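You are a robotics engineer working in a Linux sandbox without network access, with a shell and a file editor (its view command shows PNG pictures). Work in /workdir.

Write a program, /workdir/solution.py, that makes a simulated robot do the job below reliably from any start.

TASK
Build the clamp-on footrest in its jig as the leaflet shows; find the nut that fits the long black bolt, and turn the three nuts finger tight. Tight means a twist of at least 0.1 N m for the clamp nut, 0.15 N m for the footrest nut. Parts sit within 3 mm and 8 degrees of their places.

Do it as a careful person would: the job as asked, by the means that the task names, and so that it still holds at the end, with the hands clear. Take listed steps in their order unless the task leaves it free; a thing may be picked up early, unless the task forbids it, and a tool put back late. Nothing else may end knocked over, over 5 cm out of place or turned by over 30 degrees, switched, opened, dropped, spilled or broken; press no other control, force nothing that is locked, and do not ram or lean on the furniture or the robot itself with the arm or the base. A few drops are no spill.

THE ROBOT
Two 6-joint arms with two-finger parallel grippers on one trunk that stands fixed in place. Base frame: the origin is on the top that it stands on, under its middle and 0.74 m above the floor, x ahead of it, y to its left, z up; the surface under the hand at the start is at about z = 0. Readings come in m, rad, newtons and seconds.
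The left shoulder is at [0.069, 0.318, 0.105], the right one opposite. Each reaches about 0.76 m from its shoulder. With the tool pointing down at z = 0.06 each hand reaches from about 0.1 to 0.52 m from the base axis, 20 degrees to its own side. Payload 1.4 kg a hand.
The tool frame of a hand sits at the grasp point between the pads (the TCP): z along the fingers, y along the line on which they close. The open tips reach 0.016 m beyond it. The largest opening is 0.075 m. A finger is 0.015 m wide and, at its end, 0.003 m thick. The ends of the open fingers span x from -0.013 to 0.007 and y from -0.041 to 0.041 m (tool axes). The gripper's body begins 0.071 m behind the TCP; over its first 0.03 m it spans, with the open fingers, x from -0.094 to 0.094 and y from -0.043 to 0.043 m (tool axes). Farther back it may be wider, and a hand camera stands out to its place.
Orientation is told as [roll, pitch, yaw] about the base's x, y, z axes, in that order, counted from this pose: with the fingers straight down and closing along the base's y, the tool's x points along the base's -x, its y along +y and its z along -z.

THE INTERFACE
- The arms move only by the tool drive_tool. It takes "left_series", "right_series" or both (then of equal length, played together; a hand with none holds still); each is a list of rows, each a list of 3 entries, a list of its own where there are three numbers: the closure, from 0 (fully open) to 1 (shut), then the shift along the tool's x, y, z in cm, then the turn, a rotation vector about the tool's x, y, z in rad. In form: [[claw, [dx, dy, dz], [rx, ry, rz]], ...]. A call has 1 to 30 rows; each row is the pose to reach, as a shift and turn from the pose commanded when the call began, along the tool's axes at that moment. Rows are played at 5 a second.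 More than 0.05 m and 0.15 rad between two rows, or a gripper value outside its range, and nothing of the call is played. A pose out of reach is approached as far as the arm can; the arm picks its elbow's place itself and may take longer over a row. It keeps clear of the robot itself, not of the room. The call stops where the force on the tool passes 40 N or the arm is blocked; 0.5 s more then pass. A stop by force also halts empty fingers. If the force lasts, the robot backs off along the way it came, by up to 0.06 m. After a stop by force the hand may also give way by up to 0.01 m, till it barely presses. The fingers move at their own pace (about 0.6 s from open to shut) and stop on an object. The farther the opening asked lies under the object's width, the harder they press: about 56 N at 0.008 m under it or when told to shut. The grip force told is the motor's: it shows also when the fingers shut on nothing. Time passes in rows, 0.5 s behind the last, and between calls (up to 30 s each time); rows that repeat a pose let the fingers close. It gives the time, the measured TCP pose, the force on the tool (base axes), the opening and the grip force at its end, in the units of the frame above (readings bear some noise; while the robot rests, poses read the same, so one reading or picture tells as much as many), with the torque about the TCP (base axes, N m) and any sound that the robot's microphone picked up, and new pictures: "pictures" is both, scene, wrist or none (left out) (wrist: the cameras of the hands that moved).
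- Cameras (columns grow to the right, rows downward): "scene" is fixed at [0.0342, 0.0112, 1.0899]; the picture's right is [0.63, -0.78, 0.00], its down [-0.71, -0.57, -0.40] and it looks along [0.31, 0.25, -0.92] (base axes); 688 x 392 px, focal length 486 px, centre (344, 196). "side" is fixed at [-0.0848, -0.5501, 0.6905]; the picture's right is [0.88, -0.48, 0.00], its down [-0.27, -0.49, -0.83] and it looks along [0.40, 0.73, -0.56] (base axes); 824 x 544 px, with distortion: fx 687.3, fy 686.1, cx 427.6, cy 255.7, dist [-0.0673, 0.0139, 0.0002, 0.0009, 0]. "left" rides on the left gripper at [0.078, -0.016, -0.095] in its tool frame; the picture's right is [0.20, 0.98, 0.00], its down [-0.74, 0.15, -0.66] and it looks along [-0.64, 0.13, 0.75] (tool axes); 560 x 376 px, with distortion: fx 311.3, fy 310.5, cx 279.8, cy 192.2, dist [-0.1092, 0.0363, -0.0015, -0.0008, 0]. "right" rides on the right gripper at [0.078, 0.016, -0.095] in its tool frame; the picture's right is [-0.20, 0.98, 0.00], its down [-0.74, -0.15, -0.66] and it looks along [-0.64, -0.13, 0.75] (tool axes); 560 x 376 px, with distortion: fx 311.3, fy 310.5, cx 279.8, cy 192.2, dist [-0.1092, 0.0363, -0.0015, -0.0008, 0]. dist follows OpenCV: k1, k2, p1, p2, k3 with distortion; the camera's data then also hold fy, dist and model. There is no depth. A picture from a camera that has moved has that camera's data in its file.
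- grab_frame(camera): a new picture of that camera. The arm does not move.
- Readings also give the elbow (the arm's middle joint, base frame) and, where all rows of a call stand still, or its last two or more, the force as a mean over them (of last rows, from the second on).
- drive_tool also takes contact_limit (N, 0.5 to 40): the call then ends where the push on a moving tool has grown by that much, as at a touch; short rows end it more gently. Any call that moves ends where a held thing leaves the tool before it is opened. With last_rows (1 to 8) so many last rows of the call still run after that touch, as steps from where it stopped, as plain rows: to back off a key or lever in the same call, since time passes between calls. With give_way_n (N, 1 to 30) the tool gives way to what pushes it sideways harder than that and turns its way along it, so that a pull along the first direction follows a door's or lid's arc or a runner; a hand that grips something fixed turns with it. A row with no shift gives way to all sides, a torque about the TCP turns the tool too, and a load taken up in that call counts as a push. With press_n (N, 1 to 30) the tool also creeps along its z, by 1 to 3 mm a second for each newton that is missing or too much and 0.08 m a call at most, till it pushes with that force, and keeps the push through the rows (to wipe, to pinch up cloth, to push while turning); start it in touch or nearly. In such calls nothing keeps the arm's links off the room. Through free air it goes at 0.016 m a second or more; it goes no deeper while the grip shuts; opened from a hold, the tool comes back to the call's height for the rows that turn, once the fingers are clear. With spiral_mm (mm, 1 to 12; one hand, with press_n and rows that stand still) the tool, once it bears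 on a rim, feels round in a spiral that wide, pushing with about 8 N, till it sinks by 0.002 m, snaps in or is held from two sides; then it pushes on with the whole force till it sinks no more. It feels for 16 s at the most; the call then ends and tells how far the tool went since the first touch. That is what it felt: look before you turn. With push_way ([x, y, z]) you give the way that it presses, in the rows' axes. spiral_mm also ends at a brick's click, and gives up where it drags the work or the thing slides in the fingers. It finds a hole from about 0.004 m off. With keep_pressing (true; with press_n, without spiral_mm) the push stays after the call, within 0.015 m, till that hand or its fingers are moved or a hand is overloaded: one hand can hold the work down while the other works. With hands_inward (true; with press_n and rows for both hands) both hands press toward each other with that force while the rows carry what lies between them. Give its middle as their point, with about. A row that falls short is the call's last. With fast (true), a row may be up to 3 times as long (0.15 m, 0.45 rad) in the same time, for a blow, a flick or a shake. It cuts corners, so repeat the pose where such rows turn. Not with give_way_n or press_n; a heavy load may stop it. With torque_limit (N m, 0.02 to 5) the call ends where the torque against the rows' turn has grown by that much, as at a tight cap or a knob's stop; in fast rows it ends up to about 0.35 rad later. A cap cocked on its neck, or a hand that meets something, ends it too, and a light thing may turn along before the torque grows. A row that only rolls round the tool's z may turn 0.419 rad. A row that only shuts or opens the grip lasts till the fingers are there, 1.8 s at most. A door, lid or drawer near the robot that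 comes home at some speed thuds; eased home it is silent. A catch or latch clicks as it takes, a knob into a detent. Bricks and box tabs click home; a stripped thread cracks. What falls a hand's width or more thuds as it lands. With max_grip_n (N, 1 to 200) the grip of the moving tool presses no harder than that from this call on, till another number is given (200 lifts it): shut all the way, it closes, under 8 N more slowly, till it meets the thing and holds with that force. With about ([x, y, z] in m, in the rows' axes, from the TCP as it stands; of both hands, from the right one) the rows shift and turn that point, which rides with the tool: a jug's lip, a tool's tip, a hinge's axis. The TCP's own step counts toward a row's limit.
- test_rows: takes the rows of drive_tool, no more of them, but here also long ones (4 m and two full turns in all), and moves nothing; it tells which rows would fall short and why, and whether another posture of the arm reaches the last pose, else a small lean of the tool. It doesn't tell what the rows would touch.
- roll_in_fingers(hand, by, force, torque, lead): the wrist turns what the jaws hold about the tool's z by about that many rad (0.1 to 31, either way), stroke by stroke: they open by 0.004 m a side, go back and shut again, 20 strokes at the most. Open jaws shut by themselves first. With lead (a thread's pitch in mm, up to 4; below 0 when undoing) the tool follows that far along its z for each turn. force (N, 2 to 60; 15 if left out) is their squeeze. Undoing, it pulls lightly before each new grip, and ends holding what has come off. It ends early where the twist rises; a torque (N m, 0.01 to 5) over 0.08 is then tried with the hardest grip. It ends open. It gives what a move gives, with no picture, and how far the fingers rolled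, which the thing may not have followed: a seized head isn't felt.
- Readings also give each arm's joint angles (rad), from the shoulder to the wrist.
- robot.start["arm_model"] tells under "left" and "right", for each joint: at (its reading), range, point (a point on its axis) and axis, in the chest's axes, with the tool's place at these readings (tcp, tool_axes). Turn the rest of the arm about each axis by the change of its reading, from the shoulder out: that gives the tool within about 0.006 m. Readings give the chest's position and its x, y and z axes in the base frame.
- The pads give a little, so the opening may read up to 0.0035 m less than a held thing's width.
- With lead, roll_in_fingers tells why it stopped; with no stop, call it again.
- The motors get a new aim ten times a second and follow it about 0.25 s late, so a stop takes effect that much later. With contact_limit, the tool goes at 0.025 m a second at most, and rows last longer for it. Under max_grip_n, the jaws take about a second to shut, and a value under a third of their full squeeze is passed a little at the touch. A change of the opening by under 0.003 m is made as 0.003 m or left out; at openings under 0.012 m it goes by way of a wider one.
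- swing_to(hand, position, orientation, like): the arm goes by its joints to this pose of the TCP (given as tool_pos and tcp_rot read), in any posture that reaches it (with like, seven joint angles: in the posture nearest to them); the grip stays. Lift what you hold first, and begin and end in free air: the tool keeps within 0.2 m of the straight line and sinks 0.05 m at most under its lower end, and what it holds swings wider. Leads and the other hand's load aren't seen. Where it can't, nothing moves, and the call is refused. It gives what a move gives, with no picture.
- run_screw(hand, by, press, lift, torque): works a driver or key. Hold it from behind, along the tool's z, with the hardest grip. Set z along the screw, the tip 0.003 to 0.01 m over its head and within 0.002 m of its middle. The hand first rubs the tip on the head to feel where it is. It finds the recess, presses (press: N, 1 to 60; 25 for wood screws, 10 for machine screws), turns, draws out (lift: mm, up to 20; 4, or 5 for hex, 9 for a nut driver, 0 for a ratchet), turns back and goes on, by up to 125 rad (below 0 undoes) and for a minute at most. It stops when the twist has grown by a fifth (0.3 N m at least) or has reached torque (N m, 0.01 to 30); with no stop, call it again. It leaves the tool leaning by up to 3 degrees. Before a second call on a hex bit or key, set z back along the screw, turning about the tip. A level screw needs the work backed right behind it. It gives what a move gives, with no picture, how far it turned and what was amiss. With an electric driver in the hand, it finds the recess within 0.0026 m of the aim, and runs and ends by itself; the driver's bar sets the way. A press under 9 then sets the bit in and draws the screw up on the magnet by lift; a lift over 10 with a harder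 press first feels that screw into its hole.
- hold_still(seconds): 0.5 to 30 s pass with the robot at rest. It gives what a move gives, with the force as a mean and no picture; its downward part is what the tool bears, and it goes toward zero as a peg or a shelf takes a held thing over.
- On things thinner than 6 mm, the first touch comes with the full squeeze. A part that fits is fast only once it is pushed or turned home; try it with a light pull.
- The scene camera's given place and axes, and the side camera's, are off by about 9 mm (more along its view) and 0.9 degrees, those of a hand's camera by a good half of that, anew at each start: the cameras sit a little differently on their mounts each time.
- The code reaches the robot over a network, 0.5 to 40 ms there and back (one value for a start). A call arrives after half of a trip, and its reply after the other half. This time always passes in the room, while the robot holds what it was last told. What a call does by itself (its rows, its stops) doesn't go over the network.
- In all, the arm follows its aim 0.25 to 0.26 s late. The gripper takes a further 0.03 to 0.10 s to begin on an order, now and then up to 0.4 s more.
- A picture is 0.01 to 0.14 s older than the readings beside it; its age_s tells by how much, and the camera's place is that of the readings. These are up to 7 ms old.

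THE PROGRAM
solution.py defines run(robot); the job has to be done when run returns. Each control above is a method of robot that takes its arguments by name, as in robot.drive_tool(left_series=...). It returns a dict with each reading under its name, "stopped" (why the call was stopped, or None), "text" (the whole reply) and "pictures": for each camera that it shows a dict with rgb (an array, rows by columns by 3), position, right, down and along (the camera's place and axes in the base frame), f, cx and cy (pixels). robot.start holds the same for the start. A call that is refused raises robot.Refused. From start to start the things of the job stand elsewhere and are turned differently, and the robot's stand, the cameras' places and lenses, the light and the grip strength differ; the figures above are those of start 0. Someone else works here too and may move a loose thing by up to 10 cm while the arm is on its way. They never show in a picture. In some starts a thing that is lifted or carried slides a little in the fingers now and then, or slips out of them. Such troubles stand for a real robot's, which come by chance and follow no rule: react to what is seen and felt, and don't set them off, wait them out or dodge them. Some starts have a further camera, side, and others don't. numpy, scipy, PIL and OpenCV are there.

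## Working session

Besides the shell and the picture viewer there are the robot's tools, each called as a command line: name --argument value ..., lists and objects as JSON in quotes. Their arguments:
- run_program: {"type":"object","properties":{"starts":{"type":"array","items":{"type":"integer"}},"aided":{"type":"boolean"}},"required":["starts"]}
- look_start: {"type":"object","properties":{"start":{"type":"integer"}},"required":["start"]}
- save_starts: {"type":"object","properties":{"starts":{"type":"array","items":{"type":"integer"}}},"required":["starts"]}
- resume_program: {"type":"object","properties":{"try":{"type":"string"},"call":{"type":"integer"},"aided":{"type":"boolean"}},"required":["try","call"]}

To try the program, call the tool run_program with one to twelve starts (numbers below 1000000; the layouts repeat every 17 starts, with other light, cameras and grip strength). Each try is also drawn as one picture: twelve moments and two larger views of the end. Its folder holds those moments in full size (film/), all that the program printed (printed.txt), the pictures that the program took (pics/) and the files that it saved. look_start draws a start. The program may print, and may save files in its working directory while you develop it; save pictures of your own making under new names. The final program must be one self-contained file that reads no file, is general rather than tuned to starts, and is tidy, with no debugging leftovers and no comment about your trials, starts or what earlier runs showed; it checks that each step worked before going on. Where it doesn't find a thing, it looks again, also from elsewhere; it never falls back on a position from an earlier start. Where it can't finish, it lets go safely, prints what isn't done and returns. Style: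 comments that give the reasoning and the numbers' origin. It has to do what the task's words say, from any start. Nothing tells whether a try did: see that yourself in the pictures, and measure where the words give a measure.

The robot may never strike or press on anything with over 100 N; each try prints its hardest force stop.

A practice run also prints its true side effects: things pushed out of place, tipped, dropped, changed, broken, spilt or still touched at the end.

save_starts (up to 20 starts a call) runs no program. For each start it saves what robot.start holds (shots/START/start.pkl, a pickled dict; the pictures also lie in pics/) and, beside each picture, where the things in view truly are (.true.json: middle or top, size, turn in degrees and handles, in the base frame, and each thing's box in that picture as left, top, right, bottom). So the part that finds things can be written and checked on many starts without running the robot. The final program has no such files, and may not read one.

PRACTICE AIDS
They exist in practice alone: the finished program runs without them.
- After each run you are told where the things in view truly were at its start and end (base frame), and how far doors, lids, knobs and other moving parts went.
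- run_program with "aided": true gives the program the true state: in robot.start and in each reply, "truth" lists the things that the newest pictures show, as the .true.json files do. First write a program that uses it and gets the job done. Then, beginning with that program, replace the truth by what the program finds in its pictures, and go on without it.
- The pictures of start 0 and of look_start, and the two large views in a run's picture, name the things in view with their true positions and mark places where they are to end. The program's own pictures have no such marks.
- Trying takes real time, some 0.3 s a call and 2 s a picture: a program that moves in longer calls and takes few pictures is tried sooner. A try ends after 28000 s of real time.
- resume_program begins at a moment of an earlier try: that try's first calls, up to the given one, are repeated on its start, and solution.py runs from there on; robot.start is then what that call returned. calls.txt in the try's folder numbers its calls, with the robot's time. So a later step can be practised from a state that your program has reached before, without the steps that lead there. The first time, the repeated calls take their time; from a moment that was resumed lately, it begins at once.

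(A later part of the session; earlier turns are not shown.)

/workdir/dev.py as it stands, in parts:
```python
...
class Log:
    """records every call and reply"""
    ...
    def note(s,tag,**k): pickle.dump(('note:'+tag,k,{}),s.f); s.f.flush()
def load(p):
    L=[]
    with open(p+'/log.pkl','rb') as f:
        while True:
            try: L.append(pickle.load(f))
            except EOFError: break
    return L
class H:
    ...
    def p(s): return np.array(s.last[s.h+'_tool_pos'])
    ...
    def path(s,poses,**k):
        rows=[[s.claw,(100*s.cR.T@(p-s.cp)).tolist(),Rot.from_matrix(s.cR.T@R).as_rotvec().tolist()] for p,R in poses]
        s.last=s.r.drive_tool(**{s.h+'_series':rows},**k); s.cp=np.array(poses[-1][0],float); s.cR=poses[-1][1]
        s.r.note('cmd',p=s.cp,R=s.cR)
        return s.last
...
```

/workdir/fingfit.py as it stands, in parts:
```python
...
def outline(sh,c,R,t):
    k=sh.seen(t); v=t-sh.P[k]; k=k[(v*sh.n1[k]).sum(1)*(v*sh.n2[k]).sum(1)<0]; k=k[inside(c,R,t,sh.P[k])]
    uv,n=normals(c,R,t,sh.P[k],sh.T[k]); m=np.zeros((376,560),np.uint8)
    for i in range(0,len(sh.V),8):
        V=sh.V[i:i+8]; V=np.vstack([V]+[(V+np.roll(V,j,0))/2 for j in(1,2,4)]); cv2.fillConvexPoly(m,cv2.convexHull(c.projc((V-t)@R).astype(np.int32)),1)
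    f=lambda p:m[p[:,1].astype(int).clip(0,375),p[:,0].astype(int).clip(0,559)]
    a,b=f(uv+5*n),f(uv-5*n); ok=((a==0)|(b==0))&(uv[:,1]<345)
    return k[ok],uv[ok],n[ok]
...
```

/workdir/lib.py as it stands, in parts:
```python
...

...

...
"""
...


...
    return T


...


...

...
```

View /workdir/v/a.png

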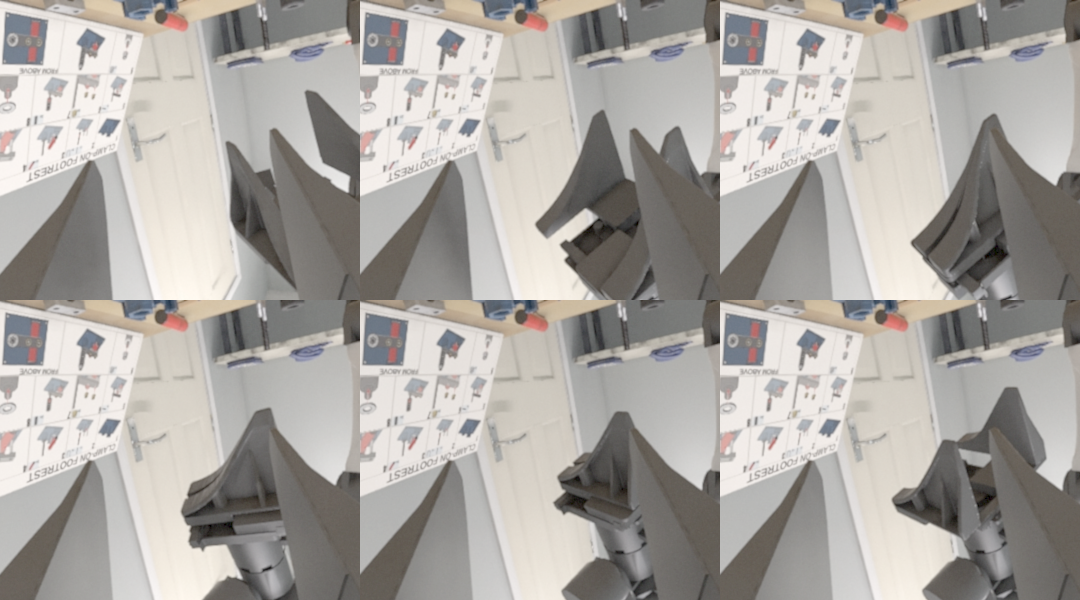

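```bash
mkdir -p /workdir/src /workdir/old; cd /workdir; cp solution.py old/explore4.py
cat > src/a_geom.py <<'E'
"""Builds the clamp-on footrest in its jig.

The arm's readings are several degrees off, and the parts fit within half a millimetre. So the
program first calibrates the arm and its camera on the jig, and from then on measures everything
by fitting models of the parts to the edges in the hand camera's pictures: the part on the table
before each grasp, and the held part together with its seat before each insertion.

Poses are 4 x 4 matrices in the base frame, in metres. Shapes are given in millimetres.
"""
import itertools

import cv2
import numpy as np
from scipy import ndimage
from scipy.spatial import ConvexHull
from scipy.spatial.transform import Rotation

MM = 1e-3
PI = np.pi
norm = np.linalg.norm
inv = np.linalg.inv


class Trouble(Exception):
    """A step did not work out; it may be tried again."""


# ---------------------------------------------------------------------------------- geometry

def pose(shift=(0, 0, 0), turn=(0, 0, 0)):
    """The pose with this origin and rotation vector; either may be a stack."""
    shift, turn = np.broadcast_arrays(np.asarray(shift, float), np.asarray(turn, float))
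    T = np.zeros(shift.shape[:-1] + (4, 4))
    T[..., :3, :3] = Rotation.from_rotvec(turn.reshape(-1, 3).copy()).as_matrix().reshape(T.shape[:-2] + (3, 3))
    T[..., :3, 3] = shift
    T[..., 3, 3] = 1
    return T


def about(axis, angle):
    return pose(turn=np.multiply.outer(angle, np.eye(3)["xyz".index(axis)]))


def up(height):
    return pose(np.multiply.outer(height, [0, 0, 1.0]))


def turn_of(T):
    return Rotation.from_matrix(T[..., :3, :3]).as_rotvec()


def yaw_of(T):
    return np.arctan2(T[..., 1, 0], T[..., 0, 0])


def tilt_of(T):
    return np.arccos(np.clip(T[..., 2, 2], -1, 1))


def apply(T, points):
    return points @ np.swapaxes(T[..., :3, :3], -1, -2) + T[..., None, :3, 3]


def moved(T, x):
    """T shifted by x[:3] and turned about its own origin by x[3:], both along its own axes."""
    return T @ pose(x[..., :3], x[..., 3:6])


def wrap(angle, period=2 * PI):
    return (angle + period / 2) % period - period / 2


def grid(*axes):
    return np.stack(np.meshgrid(*axes, indexing="ij"), -1).reshape(-1, len(axes)).astype(float)


# The tool pointing straight down, closing along the base's y: the interface's zero orientation.
DOWN = about("y", PI)
E
cat > src/c_arm.py <<'E'


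# ---------------------------------------------------------------------------------- kinematics

JOINTS = [0, 1, 3, 4, 5, 6]     # the readings list seven angles, of which the third is a dummy


class Arm:
    """The arm as its readings describe it: a waist, three parallel joints, wrist tilt and roll."""

    def __init__(self, start, side):
        model = start["arm_model"][side]
        self.limits = np.array(model["range"])[JOINTS]
        points = np.array(model["point"])[JOINTS] + start["chest position"]
        axes = np.array(model["axis"])[JOINTS]
        tool = pose(np.add(model["tcp"], start["chest position"]))
        tool[:3, :3] = np.transpose(model["tool_axes"])
        # Turned back to all angles zero, the arm stands square to the base's axes.
        self.set_joints(points, axes / norm(axes, axis=1)[:, None])
        back = self.links(-np.array(model["at"])[JOINTS])
        self.points = np.array([apply(T, p[None])[0] for T, p in zip(back, points)])
        self.points[:, 1] = self.points[0, 1]
        self.points[4:] = self.points[3, 0], self.points[0, 1], self.points[4, 2]
        self.axes = np.round([T[:3, :3] @ a for T, a in zip(back, axes)])
        self.set_joints(self.points, self.axes)
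        self.tool = back[5] @ tool
        self.tool[:3, :3] = np.round(self.tool[:3, :3])
        self.base = self.points[0, :2]

    def set_joints(self, points, axes):
        self.twists = np.zeros((6, 4, 4))
        self.twists[:, :3, :3] = np.cross(np.eye(3), axes[:, None])
        self.twists[:, :3, 3] = np.cross(points, axes)

    def links(self, q):
        """How each link has moved from where it is at all angles zero."""
        q = np.asarray(q)[..., None, None]
        T = np.eye(4) + np.sin(q) * self.twists + (1 - np.cos(q)) * (self.twists @ self.twists)
        for i in range(1, 6):
            T[..., i, :, :] = T[..., i - 1, :, :] @ T[..., i, :, :]
        return T

    def forward(self, q):
        return self.links(q)[..., 5, :, :] @ self.tool

    def inverse(self, T):
        """Joint angles with the elbow up, in closed form; NaN beyond the arm's length."""
        motion = T @ inv(self.tool)
        wrist = apply(motion, self.points[4:5])[..., 0, :]
        out = wrist[..., :2] - self.base
        waist = np.arctan2(out[..., 1], out[..., 0])
        M = about("z", -waist) @ motion
        sign = self.axes[4, 0]
        pitch = np.arctan2(sign * M[..., 0, 1], sign * M[..., 2, 1]) % (2 * PI)
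        tilt = np.arccos(np.clip(M[..., 1, 1], -1, 1))
        roll = np.arctan2(sign * M[..., 1, 0], -sign * M[..., 1, 2])
        # In the arm's plane a vector is z + ix, so that a turn about y is a factor exp(i angle).
        shoulder, elbow, fore, hand = self.points[1:5, 2] + 1j * (self.points[1:5, 0] - self.base[0])
        reach = wrist[..., 2] + 1j * norm(out, axis=-1) - (hand - fore) * np.exp(1j * pitch) - shoulder
        upper, lower = elbow - shoulder, fore - elbow
        cos = (abs(reach) ** 2 - abs(upper) ** 2 - abs(lower) ** 2) / (2 * abs(upper) * abs(lower))
        q3 = np.arccos(np.where(abs(cos) < 1, cos, np.nan)) - np.angle(lower / upper)
        q2 = np.angle(reach) - np.angle(upper + lower * np.exp(1j * q3))
        return np.stack([waist * self.axes[0, 2], q2, q3, pitch - q2 - q3, tilt, roll], -1)

    def room(self, q):
        """The least angle to a joint's limit."""
        return np.nan_to_num(np.minimum(q - self.limits[:, 0], self.limits[:, 1] - q), nan=-1).min(-1)

    def jacobian(self, q):
        """Shift and turn of the tool (base axes) for each joint."""
        L = self.links(q)
        axes = np.einsum("iab,ib->ia", L[:, :3, :3], self.axes)
        points = np.einsum("iab,ib->ia", L[:, :3, :3], self.points) + L[:, :3, 3]
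        return np.vstack([np.cross(axes, (L[5] @ self.tool)[:3, 3] - points).T, axes.T])
E
cat > build.py <<'E'
"""python3 build.py [extra files]: concatenates src/*.py (and dev files) into solution.py"""
import sys,glob
src=''.join(open(f).read() for f in sorted(glob.glob('/workdir/src/*.py')))
open('/workdir/lib.py','w').write(src)
open('/workdir/solution.py','w').write(src+''.join(open(f).read() for f in sys.argv[1:]))
E
python3 build.py
cat > t.py <<'E'
from lib import *
import dev
L=dev.load('runs/004_start2')
for side in('left','right'):
  a=Arm(L[0][2],side); E=[]
  for n,k,r in L:
    if 'left_joint angles' in r:
        q=np.array(r[side+'_joint angles'])[JOINTS]; T=a.forward(q); assert np.abs(a.inverse(T)-q).max()<1e-6,(q,a.inverse(T))
        Tr=pose(r[side+'_tool_pos'],Rotation.from_euler('xyz',r[side+'_tcp_rot']).as_rotvec())@DOWN
        E.append(np.r_[T[:3,3]-Tr[:3,3],turn_of(T@inv(Tr)),a.inverse(Tr)-q])
  np.set_printoptions(precision=2,suppress=True,linewidth=200); print(np.mean(E,0)*1e3,'\n',np.std(E,0)*1e3)
E
python3 t.py
cat > exp1.py <<'E'

import sys; sys.path.insert(0,'/workdir')
import dev
def run(robot):
    robot=dev.Log(robot); a=Arm(robot.start,'left')
    cmd=pose((0.34,0.14,0.16))@about('z',-0.4)@about('y',-0.4)@DOWN
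    robot.swing_to(hand='left',position=cmd[:3,3].tolist(),orientation=Rotation.from_matrix((cmd@DOWN)[:3,:3]).as_euler('xyz').tolist())
    q0=a.inverse(cmd)
    def go(qs):
        nonlocal cmd
        T=a.forward(np.array(qs)); D=inv(cmd)@T; cmd=T[-1]
        r=robot.drive_tool(left_series=[[0,(100*d[:3,3]).tolist(),turn_of(d).tolist()] for d in D]); robot.note('q',q=qs[-1])
    s=np.array([1,-1,1,-1,1,1.])
    seq=list(range(0,60,6))+list(range(60,90,2))+list(range(90,100,1))+list(range(100,30,-4))+list(range(30,10,-2))+[10,10,10,40,60,70,75,80,82,84,40,30,25,20,18]
    for v in seq: go([q0+s*v*1e-3]*2)
    for v in [100,20,100,20]:
        go([q0+s*v*1e-3]*1)
        for i in range(3): go([q0+s*v*1e-3]*1)
E
python3 build.py exp1.py
```

```text
[-0.19 -0.03 -0.15 -0.24 -0.12  0.03 -0.37  0.79 -1.58  1.06 -0.05 -0.4 ] 
 [0.24 0.25 0.24 0.96 1.03 1.16 0.84 1.08 1.67 1.39 0.95 1.08]
[-0.58  0.12  0.02 -0.45  0.41  1.89 -0.64  1.91 -2.72  0.08 -0.37  1.39] 
 [0.06 0.1  0.06 0.27 0.52 0.46 0.88 0.72 0.87 1.49 0.61 1.77]
```

run_program --starts '[2]'

```text
start 2: the program ran to its end; ended at 84 s after 95 calls; force stops 0; side effects: none; picture: runs/005_start2/film.png
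truly, at the start (base frame, m): clamp u-bolt middle [0.233, 0.285, 0.033], turned -90.0 degrees; long black footrest bolt middle [0.251, 0.389, 0.053], turned -72.0 degrees; crash bar tube middle [0.416, 0.323, 0.014], turned -4.0 degrees; clamp saddle middle [0.466, 0.082, 0.007], turned -88.0 degrees; footrest bracket middle [0.231, 0.045, 0.009], turned -79.0 degrees; footrest rubber middle [0.177, 0.221, 0.036], turned -83.0 degrees; footrest washer middle [0.435, -0.028, 0.002], turned -62.0 degrees; clamp nut middle [0.274, 0.21, 0.006], turned 7.0 degrees; clamp nut middle [0.165, -0.003, 0.006], turned 143.0 degrees; footrest nut middle [0.434, -0.106, 0.007], turned 32.0 degrees; large bezel middle [0.343, -0.285, 0.007], turned -90.0 degrees; small bezel middle [0.338, -0.203, 0.007], turned -90.0 degrees; speedometer middle [0.25, -0.29, 0.013], turned -90.0 degrees; fuel gauge middle [0.25, -0.211, 0.013], turned -90.0 degrees; warning bulb middle [0.223, -0.366, 0.016], turned -90.0 degrees; warning bulb middle [0.223, -0.408, 0.016], turned -90.0 degrees
truly, at the end (base frame, m): clamp u-bolt middle [0.233, 0.285, 0.033], turned -90.0 degrees; long black footrest bolt middle [0.251, 0.389, 0.053], turned -72.0 degrees; crash bar tube middle [0.416, 0.323, 0.014], turned -4.0 degrees; clamp saddle middle [0.466, 0.082, 0.007], turned -88.0 degrees; footrest bracket middle [0.231, 0.045, 0.009], turned -79.0 degrees; footrest rubber middle [0.177, 0.221, 0.036], turned -83.0 degrees; footrest washer middle [0.435, -0.028, 0.002], turned -62.0 degrees; clamp nut middle [0.274, 0.21, 0.006], turned 7.0 degrees; clamp nut middle [0.165, -0.003, 0.006], turned 143.0 degrees; footrest nut middle [0.434, -0.106, 0.007], turned 32.0 degrees; large bezel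 middle [0.343, -0.285, 0.007], turned -90.0 degrees; small bezel middle [0.338, -0.203, 0.007], turned -90.0 degrees; speedometer middle [0.25, -0.29, 0.013], turned -90.0 degrees; fuel gauge middle [0.25, -0.211, 0.013], turned -90.0 degrees; oversize nut middle [0.313, 0.005, 0.008], turned -50.0 degrees; warning bulb middle [0.223, -0.366, 0.016], turned -90.0 degrees
```

```bash
cd /workdir; cat > t.py <<'E'
from lib import *
import dev
np.set_printoptions(precision=1,suppress=True,linewidth=200)
L=dev.load('runs/005_start2'); a=Arm(L[0][2],'left'); s=np.array([1,-1,1,-1,1,1.]); q0=None; out=[]
for n,k,r in L:
    if n=='drive_tool': last=r
    if n=='note:q':
        q=np.array(last['left_joint angles'])[JOINTS]; Tr=pose(last['left_tool_pos'],Rotation.from_euler('xyz',last['left_tcp_rot']).as_rotvec())@DOWN
        if q0 is None: q0=k['q']
        out.append('%3d: '%round((k['q']-q0)[0]*1e3)+' '.join('%3.0f'%v for v in (q-q0)*s*1e3))
n=len(out)//4+1
for i in range(n): print(' | '.join(out[i::n]))
print(last['text']); print(last['_real'])
E
python3 t.py
```

```text
  0:  -1   1 -11 -14 -10 -10 |  88:  86  66  66  66  79  83 |  48:  60  59  61  61  63  62 |  84:  81  63  59  59  79  79
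  6:   3   3  -7 -11  -1   1 |  90:  90  70  71  71  86  86 |  44:  53  56  59  59  48  55 |  40:  50  50  52  52  51  57
 12:   6   3   7   1   2   8 |  91:  90  70  71  71  86  86 |  40:  48  54  59  57  46  50 |  30:  41  45  47  43  41  44
 18:  10   8  14   8   2   6 |  92:  90  70  71  71  86  86 |  36:  43  45  49  48  44  50 |  25:  34  36  36  36  34  36
 24:  20  10  15  14  18  15 |  93:  90  70  71  71  86  88 |  32:  41  40  40  40  41  44 |  20:  31  35  35  34  32  32
 30:  25  15  22  19  23  20 |  94:  90  78  75  76  86  90 |  30:  41  40  40  40  41  44 |  18:  29  33  35  29  28  27
 36:  31  19  26  24  28  27 |  95:  90  78  77  78  86  91 |  28:  37  40  40  40  39  43 | 100:  95  91  83  71  72  81
 42:  37  24  28  26  35  36 |  96:  90  78  78  78  86  91 |  26:  37  40  40  40  39  43 | 100:  95  92  85  83  84  91
 48:  43  28  29  27  42  43 |  97:  90  78  78  78  86  91 |  24:  32  35  36  34  34  36 | 100:  95  92  85  83  84  91
 54:  48  33  38  38  46  44 |  98:  90  78  78  78  86  91 |  22:  32  35  36  34  34  36 | 100:  95  92  85  83  84  91
 60:  55  42  49  47  51  51 |  99:  99  85  85  82  95  98 |  20:  32  35  36  34  34  36 |  20:  22  33  40  43  37  43
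 62:  55  42  49  48  53  53 | 100:  99  85  85  85  96  98 |  18:  31  28  28  26  28  32 |  20:  22  33  38  36  21  32
 64:  58  43  49  48  53  55 |  96:  99  85  85  85  96  98 |  16:  27  26  26  26  27  29 |  20:  22  33  38  36  21  32
 66:  62  47  50  50  60  58 |  92:  97  85  85  85  96  98 |  14:  27  26  26  24  27  29 |  20:  22  33  38  36  21  32
 68:  62  49  50  50  60  60 |  88:  95  85  85  85  96  98 |  12:  24  24  26  24  25  25 | 100:  90  87  77  68  70  79
 70:  65  50  52  50  61  64 |  84:  95  84  83  83  96  98 |  10:  24  24  26  24  25  23 | 100:  92  89  82  78  84  93
 72:  69  54  57  55  68  67 |  80:  90  84  83  83  89  93 |  10:  24  24  24  24  25  23 | 100:  92  89  82  78  84  93
 74:  69  56  57  55  68  69 |  76:  86  82  83  82  84  86 |  10:  24  24  24  24  25  23 | 100:  92  89  82  78  84  93
 76:  71  56  57  55  68  70 |  72:  85  82  82  82  84  84 |  40:  34  28  28  27  28  34 |  20:  24  36  38  41  39  44
 78:  71  61  59  61  68  70 |  68:  79  73  77  78  81  84 |  60:  53  47  45  41  46  48 |  20:  24  35  36  31  21  29
 80:  72  61  59  61  68  70 |  64:  76  73  77  78  79  81 |  70:  64  52  50  48  60  65 |  20:  24  35  36  31  21  29
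 82:  81  63  64  66  77  77 |  60:  74  68  70  69  72  74 |  75:  67  57  54  52  63  67 |  20:  24  35  36  31  21  29
 84:  81  63  64  66  77  79 |  56:  69  66  70  69  70  70 |  80:  74  59  56  54  72  74
 86:  81  63  64  66  77  79 |  52:  64  59  61  61  65  65 |  82:  74  59  56  54  72  74
time: 84.0
left_tool_pos: [0.3357, 0.1367, 0.1616]
left_tcp_rot: [0.005, -0.433, -0.391]
left_force: [-2.7, 0.6, -2.7]
left_mean force: [-2.99, 0.71, -2.82]
left_moment: [-0.02, -0.03, 0.05]
left_width: 0.075
left_grip_force: 0.1
left_joint angles: [0.552, -0.037, 0.0, 1.731, 1.021, 1.642, 0.147]
left_elbow: [0.0691, 0.2951, 0.3689]
right_tool_pos: [0.3981, -0.2947, 0.1217]
right_tcp_rot: [0.01, 0.021, -0.007]
right_force: [0.6, 0.2, 0.7]
right_mean force: [-0.06, 0.18, -0.23]
right_moment: [0.02, 0.0, 0.02]
right_width: 0.075
right_grip_force: 0.1
right_joint angles: [0.009, 0.452, 0.0, 1.285, 1.426, 1.56, 0.014]
right_elbow: [0.195, -0.299, 0.3417]
left joints allow a turn about the tool's z of: [2.269, -1.92]
chest position: [-0.0002, -0.0, 0.1048]
chest axes: [[1.0, 0.0, 0.0], [0.0, 1.0, 0.0], [0.0, 0.0, 1.0]]
0.4154341220855713
```

```bash
cd /workdir
cat > src/b_shapes.py <<'E'


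# ---------------------------------------------------------------------------------- shapes

def ring(radius, z, x=0, y=0, n=24):
    angle = np.arange(n) * 2 * PI / n
    return np.c_[x + radius * np.cos(angle), y + radius * np.sin(angle), np.full(n, float(z))]


def cylinder(radius, z0, z1, x=0, y=0, n=24):
    return np.vstack([ring(radius, z0, x, y, n), ring(radius, z1, x, y, n)])


def box(x0, x1, y0, y1, z0, z1):
    return grid((x0, x1), (y0, y1), (z0, z1))


class Shape:
    """Convex solids with points along their edges.

    Of smooth solids only the outline shows. Holes are drawn as loops on faces that look up.
    """

    def __init__(self, solids, holes=(), smooth=(), step=1.2):
        self.solids = [points * MM for points in list(solids) + list(smooth)]
        self.corners = np.vstack(self.solids)
        self.planes, edges = [], []
        for k, points in enumerate(self.solids):
            hull = ConvexHull(points)
            self.planes.append(np.unique(hull.equations.round(6), axis=0))
            faces = hull.equations[:, :3]
            for f, (corners, neighbours) in enumerate(zip(hull.simplices, hull.neighbors)):
                for j, g in enumerate(neighbours):
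                    cos = faces[f] @ faces[g]
                    if g > f and cos < 0.9999 and (k < len(solids) or cos > 0.8):
                        edges.append([*points[np.delete(corners, j)], faces[f], faces[g]])
        for loop in holes:
            edges += [[a * MM, b * MM, (0, 0, 1), (0, 0, 1)] for a, b in zip(loop, np.roll(loop, 1, 0))]
        a, b, left, right = np.transpose(edges, (1, 0, 2))
        length = norm(b - a, axis=1)
        count = np.maximum(1, np.round(length / (step * MM))).astype(int)
        e = np.repeat(np.arange(len(a)), count)
        along = np.concatenate([(np.arange(n) + 0.5) / n for n in count])
        self.points = a[e] + (b - a)[e] * along[:, None]
        self.tangents = ((b - a) / length[:, None])[e]
        self.faces = np.stack([left[e], right[e]])
        cos = (left * right).sum(1)[e]
        self.sharp = (cos < 0.8) | (cos == 1)
        self.balls = [self.ball(points) for points in self.solids]
        self.centre, self.radius = self.ball(self.corners)

    @staticmethod
    def ball(points):
        centre = (points.max(0) + points.min(0)) / 2
        return centre, norm(points - centre, axis=1).max()

    def hides(self, eye, points, grow):
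        """Which points lie behind the solids, grown by so much, as seen from the eye."""
        length = norm(points - eye, axis=1)
        rays = (points - eye) / length[:, None]
        hidden = np.zeros(len(points), bool)
        for planes, (centre, radius) in zip(self.planes, self.balls):
            off = centre - eye
            k = np.flatnonzero((off @ off - (rays @ off) ** 2 < (radius + abs(grow)) ** 2) & ~hidden)
            slope = rays[k] @ planes[:, :3].T + 1e-12
            cut = (grow - planes[:, :3] @ eye - planes[:, 3]) / slope
            enter, leave = np.where(slope < 0, cut, 0).max(1), np.where(slope > 0, cut, 9).min(1)
            hidden[k] = (enter < leave) & (enter < length[k])
        return hidden

    def seen(self, eye):
        """The edge points that show from the eye: sharp edges that face it, and the outline."""
        rays = eye - self.points
        a, b = (self.faces * rays).sum(2) / norm(rays, axis=1)
        k = np.flatnonzero(np.where(self.sharp, np.maximum(a, b) > 0.05, a * b < 0))
        return k[~self.hides(eye, self.points[k], -0.15 * MM)]

    def distance(self, points, within):
        """How far the points are from the solids (at least; negative inside), up to 'within'."""
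        out = np.full(len(points), float(within))
        near = np.flatnonzero(((points - self.centre) ** 2).sum(1) < (self.radius + within) ** 2)
        for planes, (centre, radius) in zip(self.planes, self.balls):
            k = near[((points[near] - centre) ** 2).sum(1) < (radius + within) ** 2]
            out[k] = np.minimum(out[k], (points[k] @ planes[:, :3].T + planes[:, 3]).max(1))
        return out


# The sizes below were measured on the parts with the calibrated hand camera. Each part has its
# origin in the middle of its underside and its length along x; the tube's is in its middle.
LEG = 19                # half the distance between the U-bolt's legs
U_Y, POST_Y = 27.5, -44.5       # where the U-bolt and the long bolt stand in the jig
BRACKET_HOLES = ((4.5, -45.5), (4.5, -7.5), (7.4, 45.5))


def jig_shape():
    solids = [box(-63.7, 63.7, -72.15, 72.15, 0, 11.1), cylinder(17.9, 11.1, 45.8, y=POST_Y, n=32),
              cylinder(18, 45.8, 53.3, y=POST_Y, n=6)]
    for s in (-1, 1):
        solids += [box(s * 58.4, s * 60.9, U_Y - 20, U_Y + 20, 11.1, 33.3),               # a cradle's end
                   box(-8.9, 8.9, U_Y + s * 25.4, U_Y + s * 29, 11.1, 35.3)]              # a fork's back
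        for t in (-1, 1):
            solids += [box(s * 46.1, s * 58.4, U_Y + t * 14.5, U_Y + t * 20, 11.1, 32.5),  # their sides
                       box(s * 4.3, s * 8.9, U_Y + t * 15.5, U_Y + t * 25.4, 11.1, 32.4),
                       cylinder(4.3, 11.1, 14.4, s * 56, t * 64.5, 6)]                     # a screw
    return Shape(solids, [ring(12.86, 53.3, y=POST_Y, n=6)], step=2.5)


def u_bolt_shape():
    rings = [apply(about("y", a), ring(4, 0, x=LEG, n=16)) + (0, 0, 23) for a in np.linspace(0, PI, 11)]
    return Shape([cylinder(4, 60, 61, s * LEG, n=16) for s in (-1, 1)],
                 smooth=[cylinder(4, 23, 60, s * LEG, n=16) for s in (-1, 1)]
                 + [np.vstack(pair) for pair in zip(rings, rings[1:])])


def nut_shape(flange, corner, hole, height):
    return Shape([cylinder(flange, 0, 1.8), cylinder(corner, 1.8, height, n=6)], [ring(hole, height)], step=0.8)


def finger_shape():
    """The finger on the tool's +y side, with its inner face at y = 0: (z, back edge, thickness)."""
    cuts = [(14.2, -6, 2.7), (3, -14.8, 4.7), (-17, -33, 9.5), (-37, -51, 17.5), (-55, -80, 25), (-68, -94, 25)]
    layers = [box(back, 6.3, 0, thick, z, z)[::2] for z, back, thick in cuts]
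    return Shape([np.vstack(pair) for pair in zip(layers, layers[1:])])


JIG = jig_shape()
FINGER = finger_shape()
TIP = 14.2 * MM         # how far the fingertips reach beyond the TCP
SHAPES = {
    "bolt": Shape([cylinder(11, 0, 7.5, n=6), cylinder(6, 7.5, 105)]),
    "U-bolt": u_bolt_shape(),
    "tube": Shape([cylinder(r, -half, half, n=32)[:, [2, 0, 1]] for r, half in ((14, 52), (13.9, 55))]),
    "saddle": Shape([box(-29.1, 29.1, -11.1, 11.1, 0, 14)], [ring(4.35, 14, s * LEG) for s in (-1, 1)]),
    "bracket": Shape([np.vstack([cylinder(15, 0, 6, s * 45.5) for s in (-1, 1)])],
                     [ring(r, 6, x) for r, x in BRACKET_HOLES]),
    "rubber": Shape([cylinder(17, 0, 72, n=32)], [ring(7.45, 72)]),
    "washer": Shape([cylinder(16, 0, 3, n=32)], [ring(7.5, 3)]),
    "clamp nut": nut_shape(8.9, 7.45, 4.3, 11),
    "footrest nut": nut_shape(13, 11, 7, 14),           # M12, as the long bolt is
    "oversize nut": nut_shape(15, 12.8, 8.4, 15),
    "undersize nut": nut_shape(11.5, 9.5, 6.2, 13),
}


class Thing:
    """A shape at a pose."""

    def __init__(self, kind, T, shape=None):
        self.kind, self.T, self.shape = kind, T, shape or SHAPES[kind]

    @property
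    def centre(self):
        return apply(self.T, self.shape.centre[None])[0]
E
cat > src/d_view.py <<'E'


# ---------------------------------------------------------------------------------- pictures

class View:
    """A picture with its camera; T is the camera's pose (x right, y down, z along the view)."""

    def __init__(self, picture):
        self.rgb = np.asarray(picture["rgb"])
        self.focal = np.array([picture["f"], picture.get("fy", picture["f"])])
        self.middle = np.array([picture["cx"], picture["cy"]])
        self.lens = np.array(picture.get("dist", np.zeros(5)), float)
        self.T = pose(picture["position"], Rotation.from_matrix(
            np.transpose([picture["right"], picture["down"], picture["along"]])).as_rotvec())
        self.blind = np.zeros(self.rgb.shape[:2], bool)
        # The square root evens out edges in light and shade; two colour channels go with it.
        root = np.sqrt(self.rgb.astype(np.float32) + 8) * 16
        grey = root.mean(2)
        self.image = np.dstack([grey, (root[..., 0] - root[..., 2]) / 2, root[..., 1] - grey])

    def pixels(self, points):
        """Where points, given in the camera's frame, appear."""
        xy = points[..., :2] / np.maximum(points[..., 2:], 1e-3)
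        x, y = np.moveaxis(np.clip(xy, -1.6, 1.6), -1, 0)
        k1, k2, p1, p2 = self.lens[:4]
        r2 = x * x + y * y
        gain = 1 + k1 * r2 + k2 * r2 * r2
        return np.stack([x * gain + 2 * p1 * x * y + p2 * (r2 + 2 * x * x),
                         y * gain + p1 * (r2 + 2 * y * y) + 2 * p2 * x * y], -1) * self.focal + self.middle

    def project(self, points):
        return self.pixels(apply(inv(self.T), points))

    def on_level(self, pixels, z):
        """Where the rays of these pixels meet the height z."""
        K = np.array([[self.focal[0], 0, self.middle[0]], [0, self.focal[1], self.middle[1]], [0, 0, 1]])
        xy = cv2.undistortPoints(np.array(pixels, float).reshape(-1, 1, 2), K, self.lens).reshape(-1, 2)
        rays = np.c_[xy, np.ones(len(xy))] @ self.T[:3, :3].T
        return self.T[:3, 3] + rays * ((z - self.T[2, 3]) / np.minimum(rays[:, 2:], -1e-3))

    def read(self, image, pixels):
        u, v = np.moveaxis(np.round(pixels).astype(int), -1, 0)
        return image[v.clip(0, len(image) - 1), u.clip(0, image.shape[1] - 1)]

    def shows(self, pixels):
        inside = ((pixels > 3) & (pixels < np.array(self.blind.shape[::-1]) - 4)).all(-1)
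        return inside & ~self.read(self.blind, pixels)

    def silhouette(self, shape, T):
        """The pixels that a shape covers, with T its pose in the camera's frame."""
        mask = np.zeros(self.blind.shape, np.uint8)
        for solid in shape.solids:
            points = apply(T, solid)
            if points[:, 2].max() > 0.01:
                hull = cv2.convexHull(np.round(self.pixels(points) * 8).astype(np.int32))
                cv2.fillConvexPoly(mask, hull, 1, cv2.LINE_8, 3)
        return mask > 0

    def edges(self, shape, T, screens=()):
        """The edge points of a shape that show: on the shape, in the picture, and their normals.

        T and the poses of the screens, which are other things that may hide it, are in the camera's frame.
        """
        k = shape.seen(inv(T)[:3, 3])
        points = apply(T, shape.points[k])
        pixels = self.pixels(points)
        keep = self.shows(pixels) & (points[:, 2] > 0.02)
        for other, S in screens:
            back = inv(S)
            keep &= ~other.hides(back[:3, 3], apply(back, points), 0.3 * MM)
        k, points, pixels = k[keep], points[keep], pixels[keep]
        along = self.pixels(points + 1e-4 * shape.tangents[k] @ T[:3, :3].T) - pixels
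        return shape.points[k], pixels, along[:, ::-1] * (-1, 1) / (norm(along, axis=1, keepdims=True) + 1e-12)

    def slopes(self, pixels, normals, offsets):
        """The picture's slope along the normals at these offsets, which are half a pixel apart."""
        steps = np.arange(offsets[0] - 1, offsets[-1] + 1.01, 0.5)
        profile = 0
        for aside in (-1.2, 0, 1.2):
            at = (pixels + aside * normals[:, ::-1] * (-1, 1))[:, None] + steps[:, None] * normals[:, None]
            profile = profile + cv2.remap(self.image, at.astype(np.float32), None, cv2.INTER_CUBIC,
                                          borderMode=cv2.BORDER_REPLICATE)
        return norm(profile[:, 4:] - profile[:, :-4], axis=2) / 6

    def match(self, pixels, normals, reach):
        """How far along each normal the likeliest edge lies, and how much to trust it."""
        offsets = np.arange(-reach, reach + 0.01, 0.5)
        slope = self.slopes(pixels, normals, offsets)
        before, at, after = slope[:, :-2], slope[:, 1:-1], slope[:, 2:]
        merit = ((at >= before) & (at > after)) * at / (at + 4) * np.exp(-0.8 * (offsets[1:-1] / reach) ** 2)
        best = np.arange(len(pixels)), merit.argmax(1)
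        a, b, c = before[best], at[best], after[best]
        offset = offsets[1:-1][best[1]] + 0.25 * np.clip((a - c) / np.minimum(a - 2 * b + c, -1e-6), -1, 1)
        return offset, (merit.max(1) > 0) * b * b / (b * b + 9)


def fit(sights, place, x, doubt, reaches, mean=None, noise=1.0):
    """Find the numbers x that lay the shapes' edges on the edges in the pictures.

    sights lists (view, shape, screens), and place(x) gives each shape's pose in its camera's frame.
    doubt is the spread of x about the mean beforehand, and noise that of an edge in pixels. Edges
    are sought within each of the reaches in turn. Returns x and the share of edges that were found.
    """
    x = np.array(x, float)
    mean = x.copy() if mean is None else mean
    weight = np.diag(np.power(doubt, -2.0))
    found = 0
    for reach in reaches:
        poses = place(x)
        change = np.array([place(x + 1e-6 * e) - poses for e in np.eye(len(x))]) / 1e-6
        rows = []
        for i, (view, shape, screens) in enumerate(sights):
            points, pixels, normals = view.edges(shape, poses[i], screens)
            if len(points):
                at = apply(poses[i], points)
                pull = np.stack([((view.pixels(at + 1e-6 * e) - pixels) * normals).sum(1) for e in np.eye(3)], 1)
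                J = np.einsum("ma,kma->mk", pull / 1e-6, apply(change[:, i], points))
                rows.append((J, *view.match(pixels, normals, reach)))
        if not rows:
            return x, 0
        J, offset, trust = map(np.concatenate, zip(*rows))
        step = np.zeros(len(x))
        for _ in range(4):      # reweighting leaves out the edges that belong to something else
            w = trust / (1 + (4 * (offset - J @ step) / reach) ** 2) / noise ** 2
            step = np.linalg.solve(J.T @ (J * w[:, None]) + weight, J.T @ (w * offset) + weight @ (mean - x))
        x += step
        found = (trust * (abs(offset - J @ step) < 0.7)).sum() / max(len(trust), 30)
    return x, found


def locate(thing, views, doubt, reaches=(4, 3, 2, 2), others=(), expected=None):
    """Refine a thing's pose within the doubt (shift and turn along its own axes).

    The doubt counts from the expected pose, if one is given. Returns the pose and the share of its edges found.
    """
    base = thing.T if expected is None else expected
    off = inv(base) @ thing.T
    cameras = inv([view.T for view in views])
    sights = [(view, thing.shape, [(other.shape, C @ other.T) for other in others if other is not thing])
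              for view, C in zip(views, cameras)]
    x, found = fit(sights, lambda x: cameras @ moved(base, x), np.r_[off[:3, 3], turn_of(off)],
                   np.maximum(doubt, 1e-6), reaches, np.zeros(6))
    return moved(base, x), found
E
cat > src/e_hand.py <<'E'


# ---------------------------------------------------------------------------------- the hand

OPEN = 0.075
# Where the hand cameras are meant to sit in the tool frame (the mean of what the robot tells).
MOUNTS = {"left": pose((0.078, -0.0162, -0.095), (-0.5998, -0.4876, 1.303)),
          "right": pose((0.078, 0.0161, -0.095), (-0.5149, -0.6322, 1.6898))}
# What the calibration finds, with its spread beforehand: the offset of each joint's reading, the
# play in each joint, a shift of the whole arm, and the camera's shift and turn on its mount.
OFFSET, PLAY, SHIFT, MOUNT = slice(0, 6), slice(6, 12), slice(12, 15), slice(15, 21)
CALIBRATION_DOUBT = np.r_[[0.01] * 3, [0.1] * 3, [0.002] * 6, 0.02, 0.02, 0.01, [0.004] * 3, [0.005] * 3]


def hand_balls():
    """Balls (x, y, z, radius) in the tool frame that cover the +y finger, and the gripper's body."""
    finger = []
    for solid in FINGER.solids:
        low, high = solid[:4], solid[4:]
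        for t in np.linspace(0, 1, 5 if low[0, 2] > 0 else 4):
            layer = low + t * (high - low)
            (x0, y0, z), (x1, y1, _) = layer.min(0), layer.max(0)
            xs = np.linspace(x0, x1, int((x1 - x0) / (7 * MM)) + 2)
            finger.append(grid(xs, np.linspace(y0, y1, int((y1 - y0) / (9 * MM)) + 2), [z], [0]))
    rail = grid(np.linspace(-84, -3, 7), np.linspace(-33, 33, 6), [-81], [11])
    motor = grid([-44], [0], [-110, -135], [34])
    camera = np.array([[82, 0, -100, 26], [50, 0, -120, 20], [20, 0, -125, 20]])
    return np.unique(np.vstack(finger), axis=0), np.vstack([rail, motor, camera]) * MM


FINGER_BALLS, BODY_BALLS = hand_balls()


class Hand:
    """One arm with its gripper and camera.

    Joint angles are always the readings' ones; poses are true ones, after calibration.
    """

    def __init__(self, robot, side):
        self.robot, self.side, self.arm = robot, side, Arm(robot.start, side)
        self.calibration = np.zeros(21)
        self.calibrated = False
        self.held = None            # the Thing in the fingers, with its pose in the tool frame
        self.opening = OPEN         # as commanded
        self.play = np.zeros(6)     # at which end of its play each joint is
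        self.q = np.array(robot.start[side + "_joint angles"])[JOINTS]
        self.aim = None             # the commanded joint angles, None while they are not known
        # A joint trails its command by sag + friction * (way it last moved). Both are tracked, from
        # 0.005 to 0.015 rad of friction at first, and are added to every command.
        self.way = np.zeros(6)
        self.lag = np.c_[np.zeros(6), [0.005, 0.015, 0.015, 0.013, 0.008, 0.007]]
        self.lag_doubt = np.tile(np.diag([0.01, 0.005]) ** 2, (6, 1, 1))
        self.read(robot.start)

    def read(self, reply):
        """Take the joint angles from a reply, refined by the tool's position, which is told more finely."""
        q = np.array(reply[self.side + "_joint angles"])[JOINTS]
        J = self.arm.jacobian(q)[:3]
        miss = np.array(reply[self.side + "_tool_pos"]) - self.arm.forward(q)[:3, 3]
        q += J.T @ np.linalg.solve(J @ J.T + 0.03 * np.eye(3), miss)
        self.play = np.clip(self.play + (q - self.q) / 0.005, -1, 1)
        self.q, self.width, self.reply = q, reply[self.side + "_width"], reply

    def tool_at(self, q, play=0, calibration=None):
        c = self.calibration if calibration is None else calibration
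        return pose(c[SHIFT]) @ self.arm.forward(q + c[OFFSET] + c[PLAY] * play)

    def mount(self, calibration=None):
        c = (self.calibration if calibration is None else calibration)[MOUNT]
        return pose(c[:3]) @ moved(MOUNTS[self.side], np.r_[0, 0, 0, c[3:]])

    @property
    def tool(self):
        return self.tool_at(self.q, self.play)

    def solve(self, T):
        c = self.calibration
        return self.arm.inverse(pose(-c[SHIFT]) @ T) - c[OFFSET] - c[PLAY] * self.play

    def balls(self, q, opening):
        """Balls that cover the gripper, and balls that cover the arm, at a stack of joint angles."""
        finger = FINGER_BALLS + (0, opening / 2, 0, 0)
        gripper = np.vstack([finger, finger * (1, -1, 1, 1), BODY_BALLS])
        gripper[-3:, 1] = MOUNTS[self.side][1, 3] * np.array([1, 0.7, 0.3])
        links = pose(self.calibration[SHIFT]) @ self.arm.links(q + self.calibration[OFFSET])
        points = self.arm.points
        arm = [apply(links[:, i], np.linspace(points[i], points[i + 1], n)) for i, n in ((1, 8), (2, 8), (3, 3))]
        return apply(links[:, 5] @ self.arm.tool, gripper[:, :3]), gripper[:, 3], np.concatenate(arm, 1), 0.042

    def look(self):
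        view = View(self.robot.grab_frame(camera=self.side)["pictures"][self.side])
        view.q, view.play = self.q, self.play
        view.T = self.tool @ self.mount()
        for s in (-1, 1):
            finger = inv(self.mount()) @ np.diag([1, s, 1, 1]) @ pose((0, self.width / 2, 0))
            view.blind |= view.silhouette(FINGER, finger)
        view.blind[345:] = True     # the gripper's rail
        # Till the camera's place on its mount is known, the fingers may be 5 mm from where they are thought.
        view.blind = ndimage.binary_dilation(view.blind, iterations=3 if self.calibrated else 16)
        return view

    def find_aim(self):
        """Make the command known, which it is not at the start or after a stop: swing to where the tool is."""
        q = np.clip(self.q, self.arm.limits[:, 0] + 0.02, self.arm.limits[:, 1] - 0.02)
        T = self.arm.forward(q)
        self.read(self.robot.swing_to(hand=self.side, position=T[:3, 3].tolist(), like=np.insert(q, 2, 0).tolist(),
                                      orientation=Rotation.from_matrix((T @ DOWN)[:3, :3]).as_euler("xyz").tolist()))
        self.aim, self.way = q, np.zeros(6)

    def send(self, aims, openings, **options):
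        """Play commanded joint angles as rows; raises Trouble if the robot stops short."""
        for first in range(0, len(aims), 30):
            chunk = slice(first, first + 30)
            steps = inv(self.arm.forward(self.aim)) @ self.arm.forward(aims[chunk])
            rows = [[float(1 - opening / OPEN), (100 * T[:3, 3]).tolist(), turn_of(T).tolist()]
                    for T, opening in zip(steps, openings[chunk])]
            reply = self.robot.drive_tool(**{self.side + "_series": rows}, **options)
            self.read(reply)
            self.aim, self.opening = aims[chunk][-1], openings[chunk][-1]
            if reply["stopped"] or any("out of reach" in key for key in reply):
                self.aim = None
                raise Trouble(f"the {self.side} arm stopped: {reply['stopped'] or 'out of reach'}")

    def follow(self, path, opening=None, hold=2, free=True, **options):
        """Move through joint angles, one a row, and rest for some rows. free: nothing is touched."""
        if self.aim is None:
            self.find_aim()
        path = np.atleast_2d(path)
        before, aims = self.q, [self.aim]
        for last, q in zip(np.vstack([before, path]), path):
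            self.way = np.clip(self.way + (q - last) / 0.0015, -1, 1)
            aim = np.clip(q + self.lag[:, 0] + self.lag[:, 1] * self.way,
                          self.arm.limits[:, 0] + 0.005, self.arm.limits[:, 1] - 0.005)
            step = inv(self.arm.forward(aims[-1])) @ self.arm.forward(aim)
            n = int(max(norm(step[:3, 3]) / 0.047, norm(turn_of(step)) / 0.14)) + 1   # a row's limits
            aims += list(np.linspace(aims[-1], aim, n + 1)[1:])
        aims = np.array(aims[1:] + aims[-1:] * hold)
        self.send(aims, np.full(len(aims), self.opening if opening is None else opening), **options)
        if free:
            self.learn_lag(norm(self.q - before))

    def learn_lag(self, distance):
        """One Kalman step for each joint that is pushing against its friction."""
        self.lag_doubt += np.diag([0.0012 ** 2 + 0.008 ** 2 * distance, 0.0007 ** 2])
        for j in np.flatnonzero(abs(self.way) == 1):
            h, P = np.array([1, self.way[j]]), self.lag_doubt[j]
            gain = P @ h / (h @ P @ h + 0.002 ** 2)
            self.lag[j] += gain * (self.aim[j] - self.q[j] - h @ self.lag[j])
            self.lag_doubt[j] = P - np.outer(gain, h @ P)
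        self.lag = np.clip(self.lag, (-0.05, 0), (0.05, 0.04))

    def line(self, T, step=4 * MM, start=None):
        """Joint angles along the straight line to T."""
        start = self.tool if start is None else start
        off = inv(start) @ T
        x = np.r_[off[:3, 3], turn_of(off)]
        n = int(max(norm(x[:3]) / step, norm(x[3:]) / (10 * step))) + 1
        return self.solve(moved(start, np.outer(np.arange(1, n + 1) / n, x)))

    def glide(self, T, step=4 * MM, **options):
        """Go straight to T, by so much a row."""
        path = self.line(T, step)
        if self.arm.room(path).min() < -0.01:
            raise Trouble("a straight move is out of reach")
        self.follow(path, **options)

    def settle(self, T, within=0.5 * MM, point=(0, 0, 0), tries=5):
        """Bring the tool to T in free air, till a point that rides on it is there within so much."""
        for _ in range(tries):
            miss = apply(T, np.atleast_2d(point)) - apply(self.tool, np.atleast_2d(point))
            if norm(miss * (1, 1, 0.5), axis=1).max() < within:
                return
            self.glide(T)
E
cat > src/f_plan.py <<'E'


# ---------------------------------------------------------------------------------- keeping clear

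class Bench:
    """What stands on the table, and the ways round it."""

    def __init__(self, hands):
        self.hands = hands
        self.things = []
        # The camera's pole with its foot, and the arms' mounting plates.
        self.fixed = [Thing("pole", pose(), Shape([cylinder(50, 0, 70, n=12), cylinder(24, 70, 900, n=12)]))]
        self.fixed += [Thing("plate", pose((*hand.arm.base, 0)), Shape([box(-37, 37, -100, 100, 0, 6)]))
                       for hand in hands]
        # The leaflets lean back from a front edge; this is its x for each y, till they have been seen.
        self.paper_y = np.arange(-1, 1, 0.01)
        self.paper_x = np.full(len(self.paper_y), 0.40)
        self.floor = 0.125      # travel above this height: over the long bolt till its place is known

    def clearance(self, hand, q, opening=None, held=None, skip=(), floor=0.0):
        """How far the arm, gripper and held thing keep from everything else, up to 2 cm.

        q is a stack of joint angles, and floor a height, or one for each.
        """
        q = np.atleast_2d(q)
        out = np.full(len(q), -1.0)
        ok = hand.arm.room(q) > -0.01
        if not ok.any():
            return out
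        gripper, radii, arm, thick = hand.balls(q[ok], hand.opening if opening is None else opening)
        if held:
            load = held.shape.points[::max(1, len(held.shape.points) // 150)]
            gripper = np.concatenate([gripper, apply(hand.tool_at(q[ok]) @ held.T, load)], 1)
            radii = np.r_[radii, np.zeros(len(load))]
        gap = (gripper[..., 2] - radii).min(1) - np.broadcast_to(floor, len(q))[ok]
        gap = np.minimum(gap, arm[:, 3:, 2].min(1) - thick - min(np.max(floor), 0.11))
        # Its own waist and upper arm; then the other arm.
        coarse = (radii > 0) | (np.arange(len(radii)) % 4 == 0)
        column = np.linspace(arm[:, :1] * (1, 1, 0) + 0.4 * (arm[:, :1] - arm[:, :1]), arm[:, :1], 4, axis=1)[:, :, 0]
        column[..., :2] = hand.arm.base + hand.calibration[SHIFT][:2]
        own = np.concatenate([column, arm[:, :8]], 1)
        apart = norm(gripper[:, coarse, None] - own[:, None], axis=-1) - radii[coarse, None] - thick
        gap = np.minimum(gap, apart.min((1, 2)))
        points = np.concatenate([gripper, arm], 1)
        radii = np.r_[radii, np.full(arm.shape[1], thick)]
        other = self.hands[hand is self.hands[0]]
        theirs, their_radii, their_arm, _ = other.balls(other.q[None], other.opening)
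        theirs = np.vstack([theirs[0, ::25], their_arm[0]])
        apart = norm(points[:, ::10, None] - theirs, axis=-1) - 0.1
        gap = np.minimum(gap, apart.min((1, 2)))
        # A leaflet rises at 60 degrees to 0.27 m.
        front = np.interp(points[..., 1], self.paper_y, self.paper_x)
        paper = np.maximum((front - points[..., 0]) * 0.87 + points[..., 2] * 0.5, points[..., 2] - 0.27)
        gap = np.minimum(gap, (paper - radii).min(1) - 0.004)
        for thing in self.fixed + self.things:
            if thing not in skip:
                local = apply(inv(thing.T), points.reshape(-1, 3))
                big = np.tile(radii > 0, len(points))
                distance = np.empty(len(local))
                distance[big] = thing.shape.distance(local[big], 0.02 + thick)
                distance[~big] = thing.shape.distance(local[~big], 0.02)
                gap = np.minimum(gap, (distance.reshape(len(points), -1) - radii).min(1))
        out[ok] = np.minimum(gap, 0.02)
        return out

    def lowest(self, hand, q):
        gripper, radii, _, _ = hand.balls(q, hand.opening)
        low = (gripper[..., 2] - radii).min(1)
        if hand.held:
            low = np.minimum(low, apply(hand.tool_at(q) @ hand.held.T, hand.held.shape.corners)[..., 2].min(1))
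        return low

    def route(self, hand, goal):
        """Joint angles to pass on a free way to the goal.

        Low things that have no model, and parts that someone has moved, are cleared by a floor
        that rises from both ends of the way.
        """
        ends = np.array([hand.q, goal])
        places, lows = hand.tool_at(ends)[:, :3, 3], self.lowest(hand, ends)
        needs = np.minimum(self.clearance(hand, ends, held=hand.held) - 0.001, 0.012)

        def free(a, b):
            q = np.linspace(a, b, int(self.length(hand, a, b) / 0.015) + 3)
            away = hand.tool_at(q)[:, None, :3, 3] - places
            floor = np.minimum((lows - 0.015 + 0.7 * norm(away[..., :2], axis=2)).min(1), self.floor - 0.012)
            need = np.minimum((needs + 0.1 * norm(away, axis=2)).min(1), 0.012)
            return all((self.clearance(hand, q[k::3], held=hand.held, floor=np.maximum(floor[k::3], 0))
                        >= need[k::3]).all() for k in range(3))

        if free(*ends):
            return [goal]
        # Ways by a pose over each end: raised, drawn in, and pitched outward where the wrist is at its limit.
        random = np.random.default_rng(0)
        vias = [[q] for q in ends]
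        for attempt in range(60):
            for i, q in enumerate(ends):
                T = hand.tool_at(q)
                out = np.r_[T[:2, 3] - hand.arm.base, 0]
                wild = 0 if attempt < 8 else 1
                height = 0.02 * (attempt + 1) if attempt < 8 else random.uniform(0.02, 0.2)
                for pitch in np.arange(0, 1.3, 0.1) + wild * random.uniform(0, 0.3):
                    draw = 0.1 * pitch * (norm(out) > 0.42) + wild * random.normal(0, 0.15)
                    V = pose(turn=np.cross(out, (0, 0, pitch)) / norm(out)) @ T
                    V[:3, 3] = T[:3, 3] + (0, 0, height) - draw * out
                    via = hand.solve(V)
                    if hand.arm.room(via) > 0.03:
                        via[4:] += wild * random.uniform() * ((PI / 2, 0) - via[4:])
                        if free(q, via):
                            for other in vias[1 - i][::-1][:3]:
                                if free(via, other):
                                    return [via, other, goal] if i == 0 else [other, via, goal]
                            vias[i].append(via)
                        break
        raise Trouble("no free way")

    @staticmethod
    def length(hand, a, b):
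        """About how far the gripper's farthest part goes between two postures."""
        T = hand.tool_at(np.linspace(a, b, 5))
        steps = inv(T[:-1]) @ T[1:]
        return (norm(steps[:, :3, 3], axis=1) + 0.12 * norm(turn_of(steps), axis=1)).sum()

    def travel(self, hand, goal, hold=4, opening=None):
        """Go to these joint angles through free air. Each leg eases in and out, so no corner is cut."""
        path, at = [], hand.q
        for via in self.route(hand, goal):
            if norm(via - at) > 1e-6:
                n = int(max(self.length(hand, at, via) / (0.022 if hand.held else 0.03), abs(via - at).max() / 0.1)) + 2
                t = np.arange(1, n + 1) / n
                path += list(at + np.outer(t - 0.6 * np.sin(2 * PI * t) / (2 * PI), via - at))
                at = via
        hand.follow(path or [goal], hold=hold, opening=opening)

    def viewpoints(self, hand, point, distances, floor, pitches=np.arange(-0.9, 0.7, 0.2), rolls=(0,)):
        """Postures from which the camera sees a point well above the fingers, and the cameras' poses."""
        yaw, pitch, roll, distance = grid(np.arange(-PI, PI, 0.3), pitches, rolls, distances).T
        tool = about("z", yaw) @ about("y", pitch) @ about("x", roll) @ DOWN
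        ray = (tool @ hand.mount())[:, :3, :3] @ (0, -0.25, 0.968)
        eye = point - ray * distance[:, None]
        tool[:, :3, 3] = eye - tool[:, :3, :3] @ hand.mount()[:3, 3]
        q = hand.solve(tool)
        keep = np.flatnonzero((hand.arm.room(q) > 0.06) & (tool[:, 2, 3] > floor + TIP) & (ray[:, 2] < -0.55))
        return q[keep], (tool @ hand.mount())[keep]

    def first_clear(self, hand, q, floor, margin=0.012):
        """The index of the first of these postures that is clear of everything, or None."""
        for first in range(0, len(q), 20):
            clear = self.clearance(hand, q[first:first + 20], held=hand.held, floor=floor - margin) >= margin
            if clear.any():
                return first + int(clear.argmax())
        return None
E
python3 build.py; python3 - <<'E'
import time; t=time.time()
from lib import *
print(time.time()-t,len(FINGER_BALLS),len(BODY_BALLS),len(JIG.points))
import pickle,dev
L=dev.load('runs/004_start2')
class R: start=L[0][2]
hs=[Hand(R,s) for s in('left','right')]; B=Bench(hs); h=hs[0]
t=time.time(); q,C=B.viewpoints(h,np.array([.348,.133,.02]),(0.24,0.3),0.125,rolls=(-.4,0,.4)); print(len(q),time.time()-t)
t=time.time(); c=B.clearance(h,q,floor=0.113); print((c>0.012).sum(),time.time()-t)
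print(B.clearance(h,h.q))
t=time.time(); print(B.route(h,q[c>0.012][0]),time.time()-t)
E
```

```text
0.7877328395843506 514 47 2064
74 0.00231170654296875
68 0.11034202575683594
[0.00894253]
[array([0.00948174, 0.44710865, 1.22588102, 1.48387888, 1.56176308,
       0.01206427]), array([ 0.97447617, -0.14422398,  1.83841807,  1.28920959,  2.04713777,
       -1.90559694]), array([ 0.97447617, -0.14422398,  1.83841807,  1.28920959,  2.04713777,
       -1.90559694])] 0.046477556228637695
```

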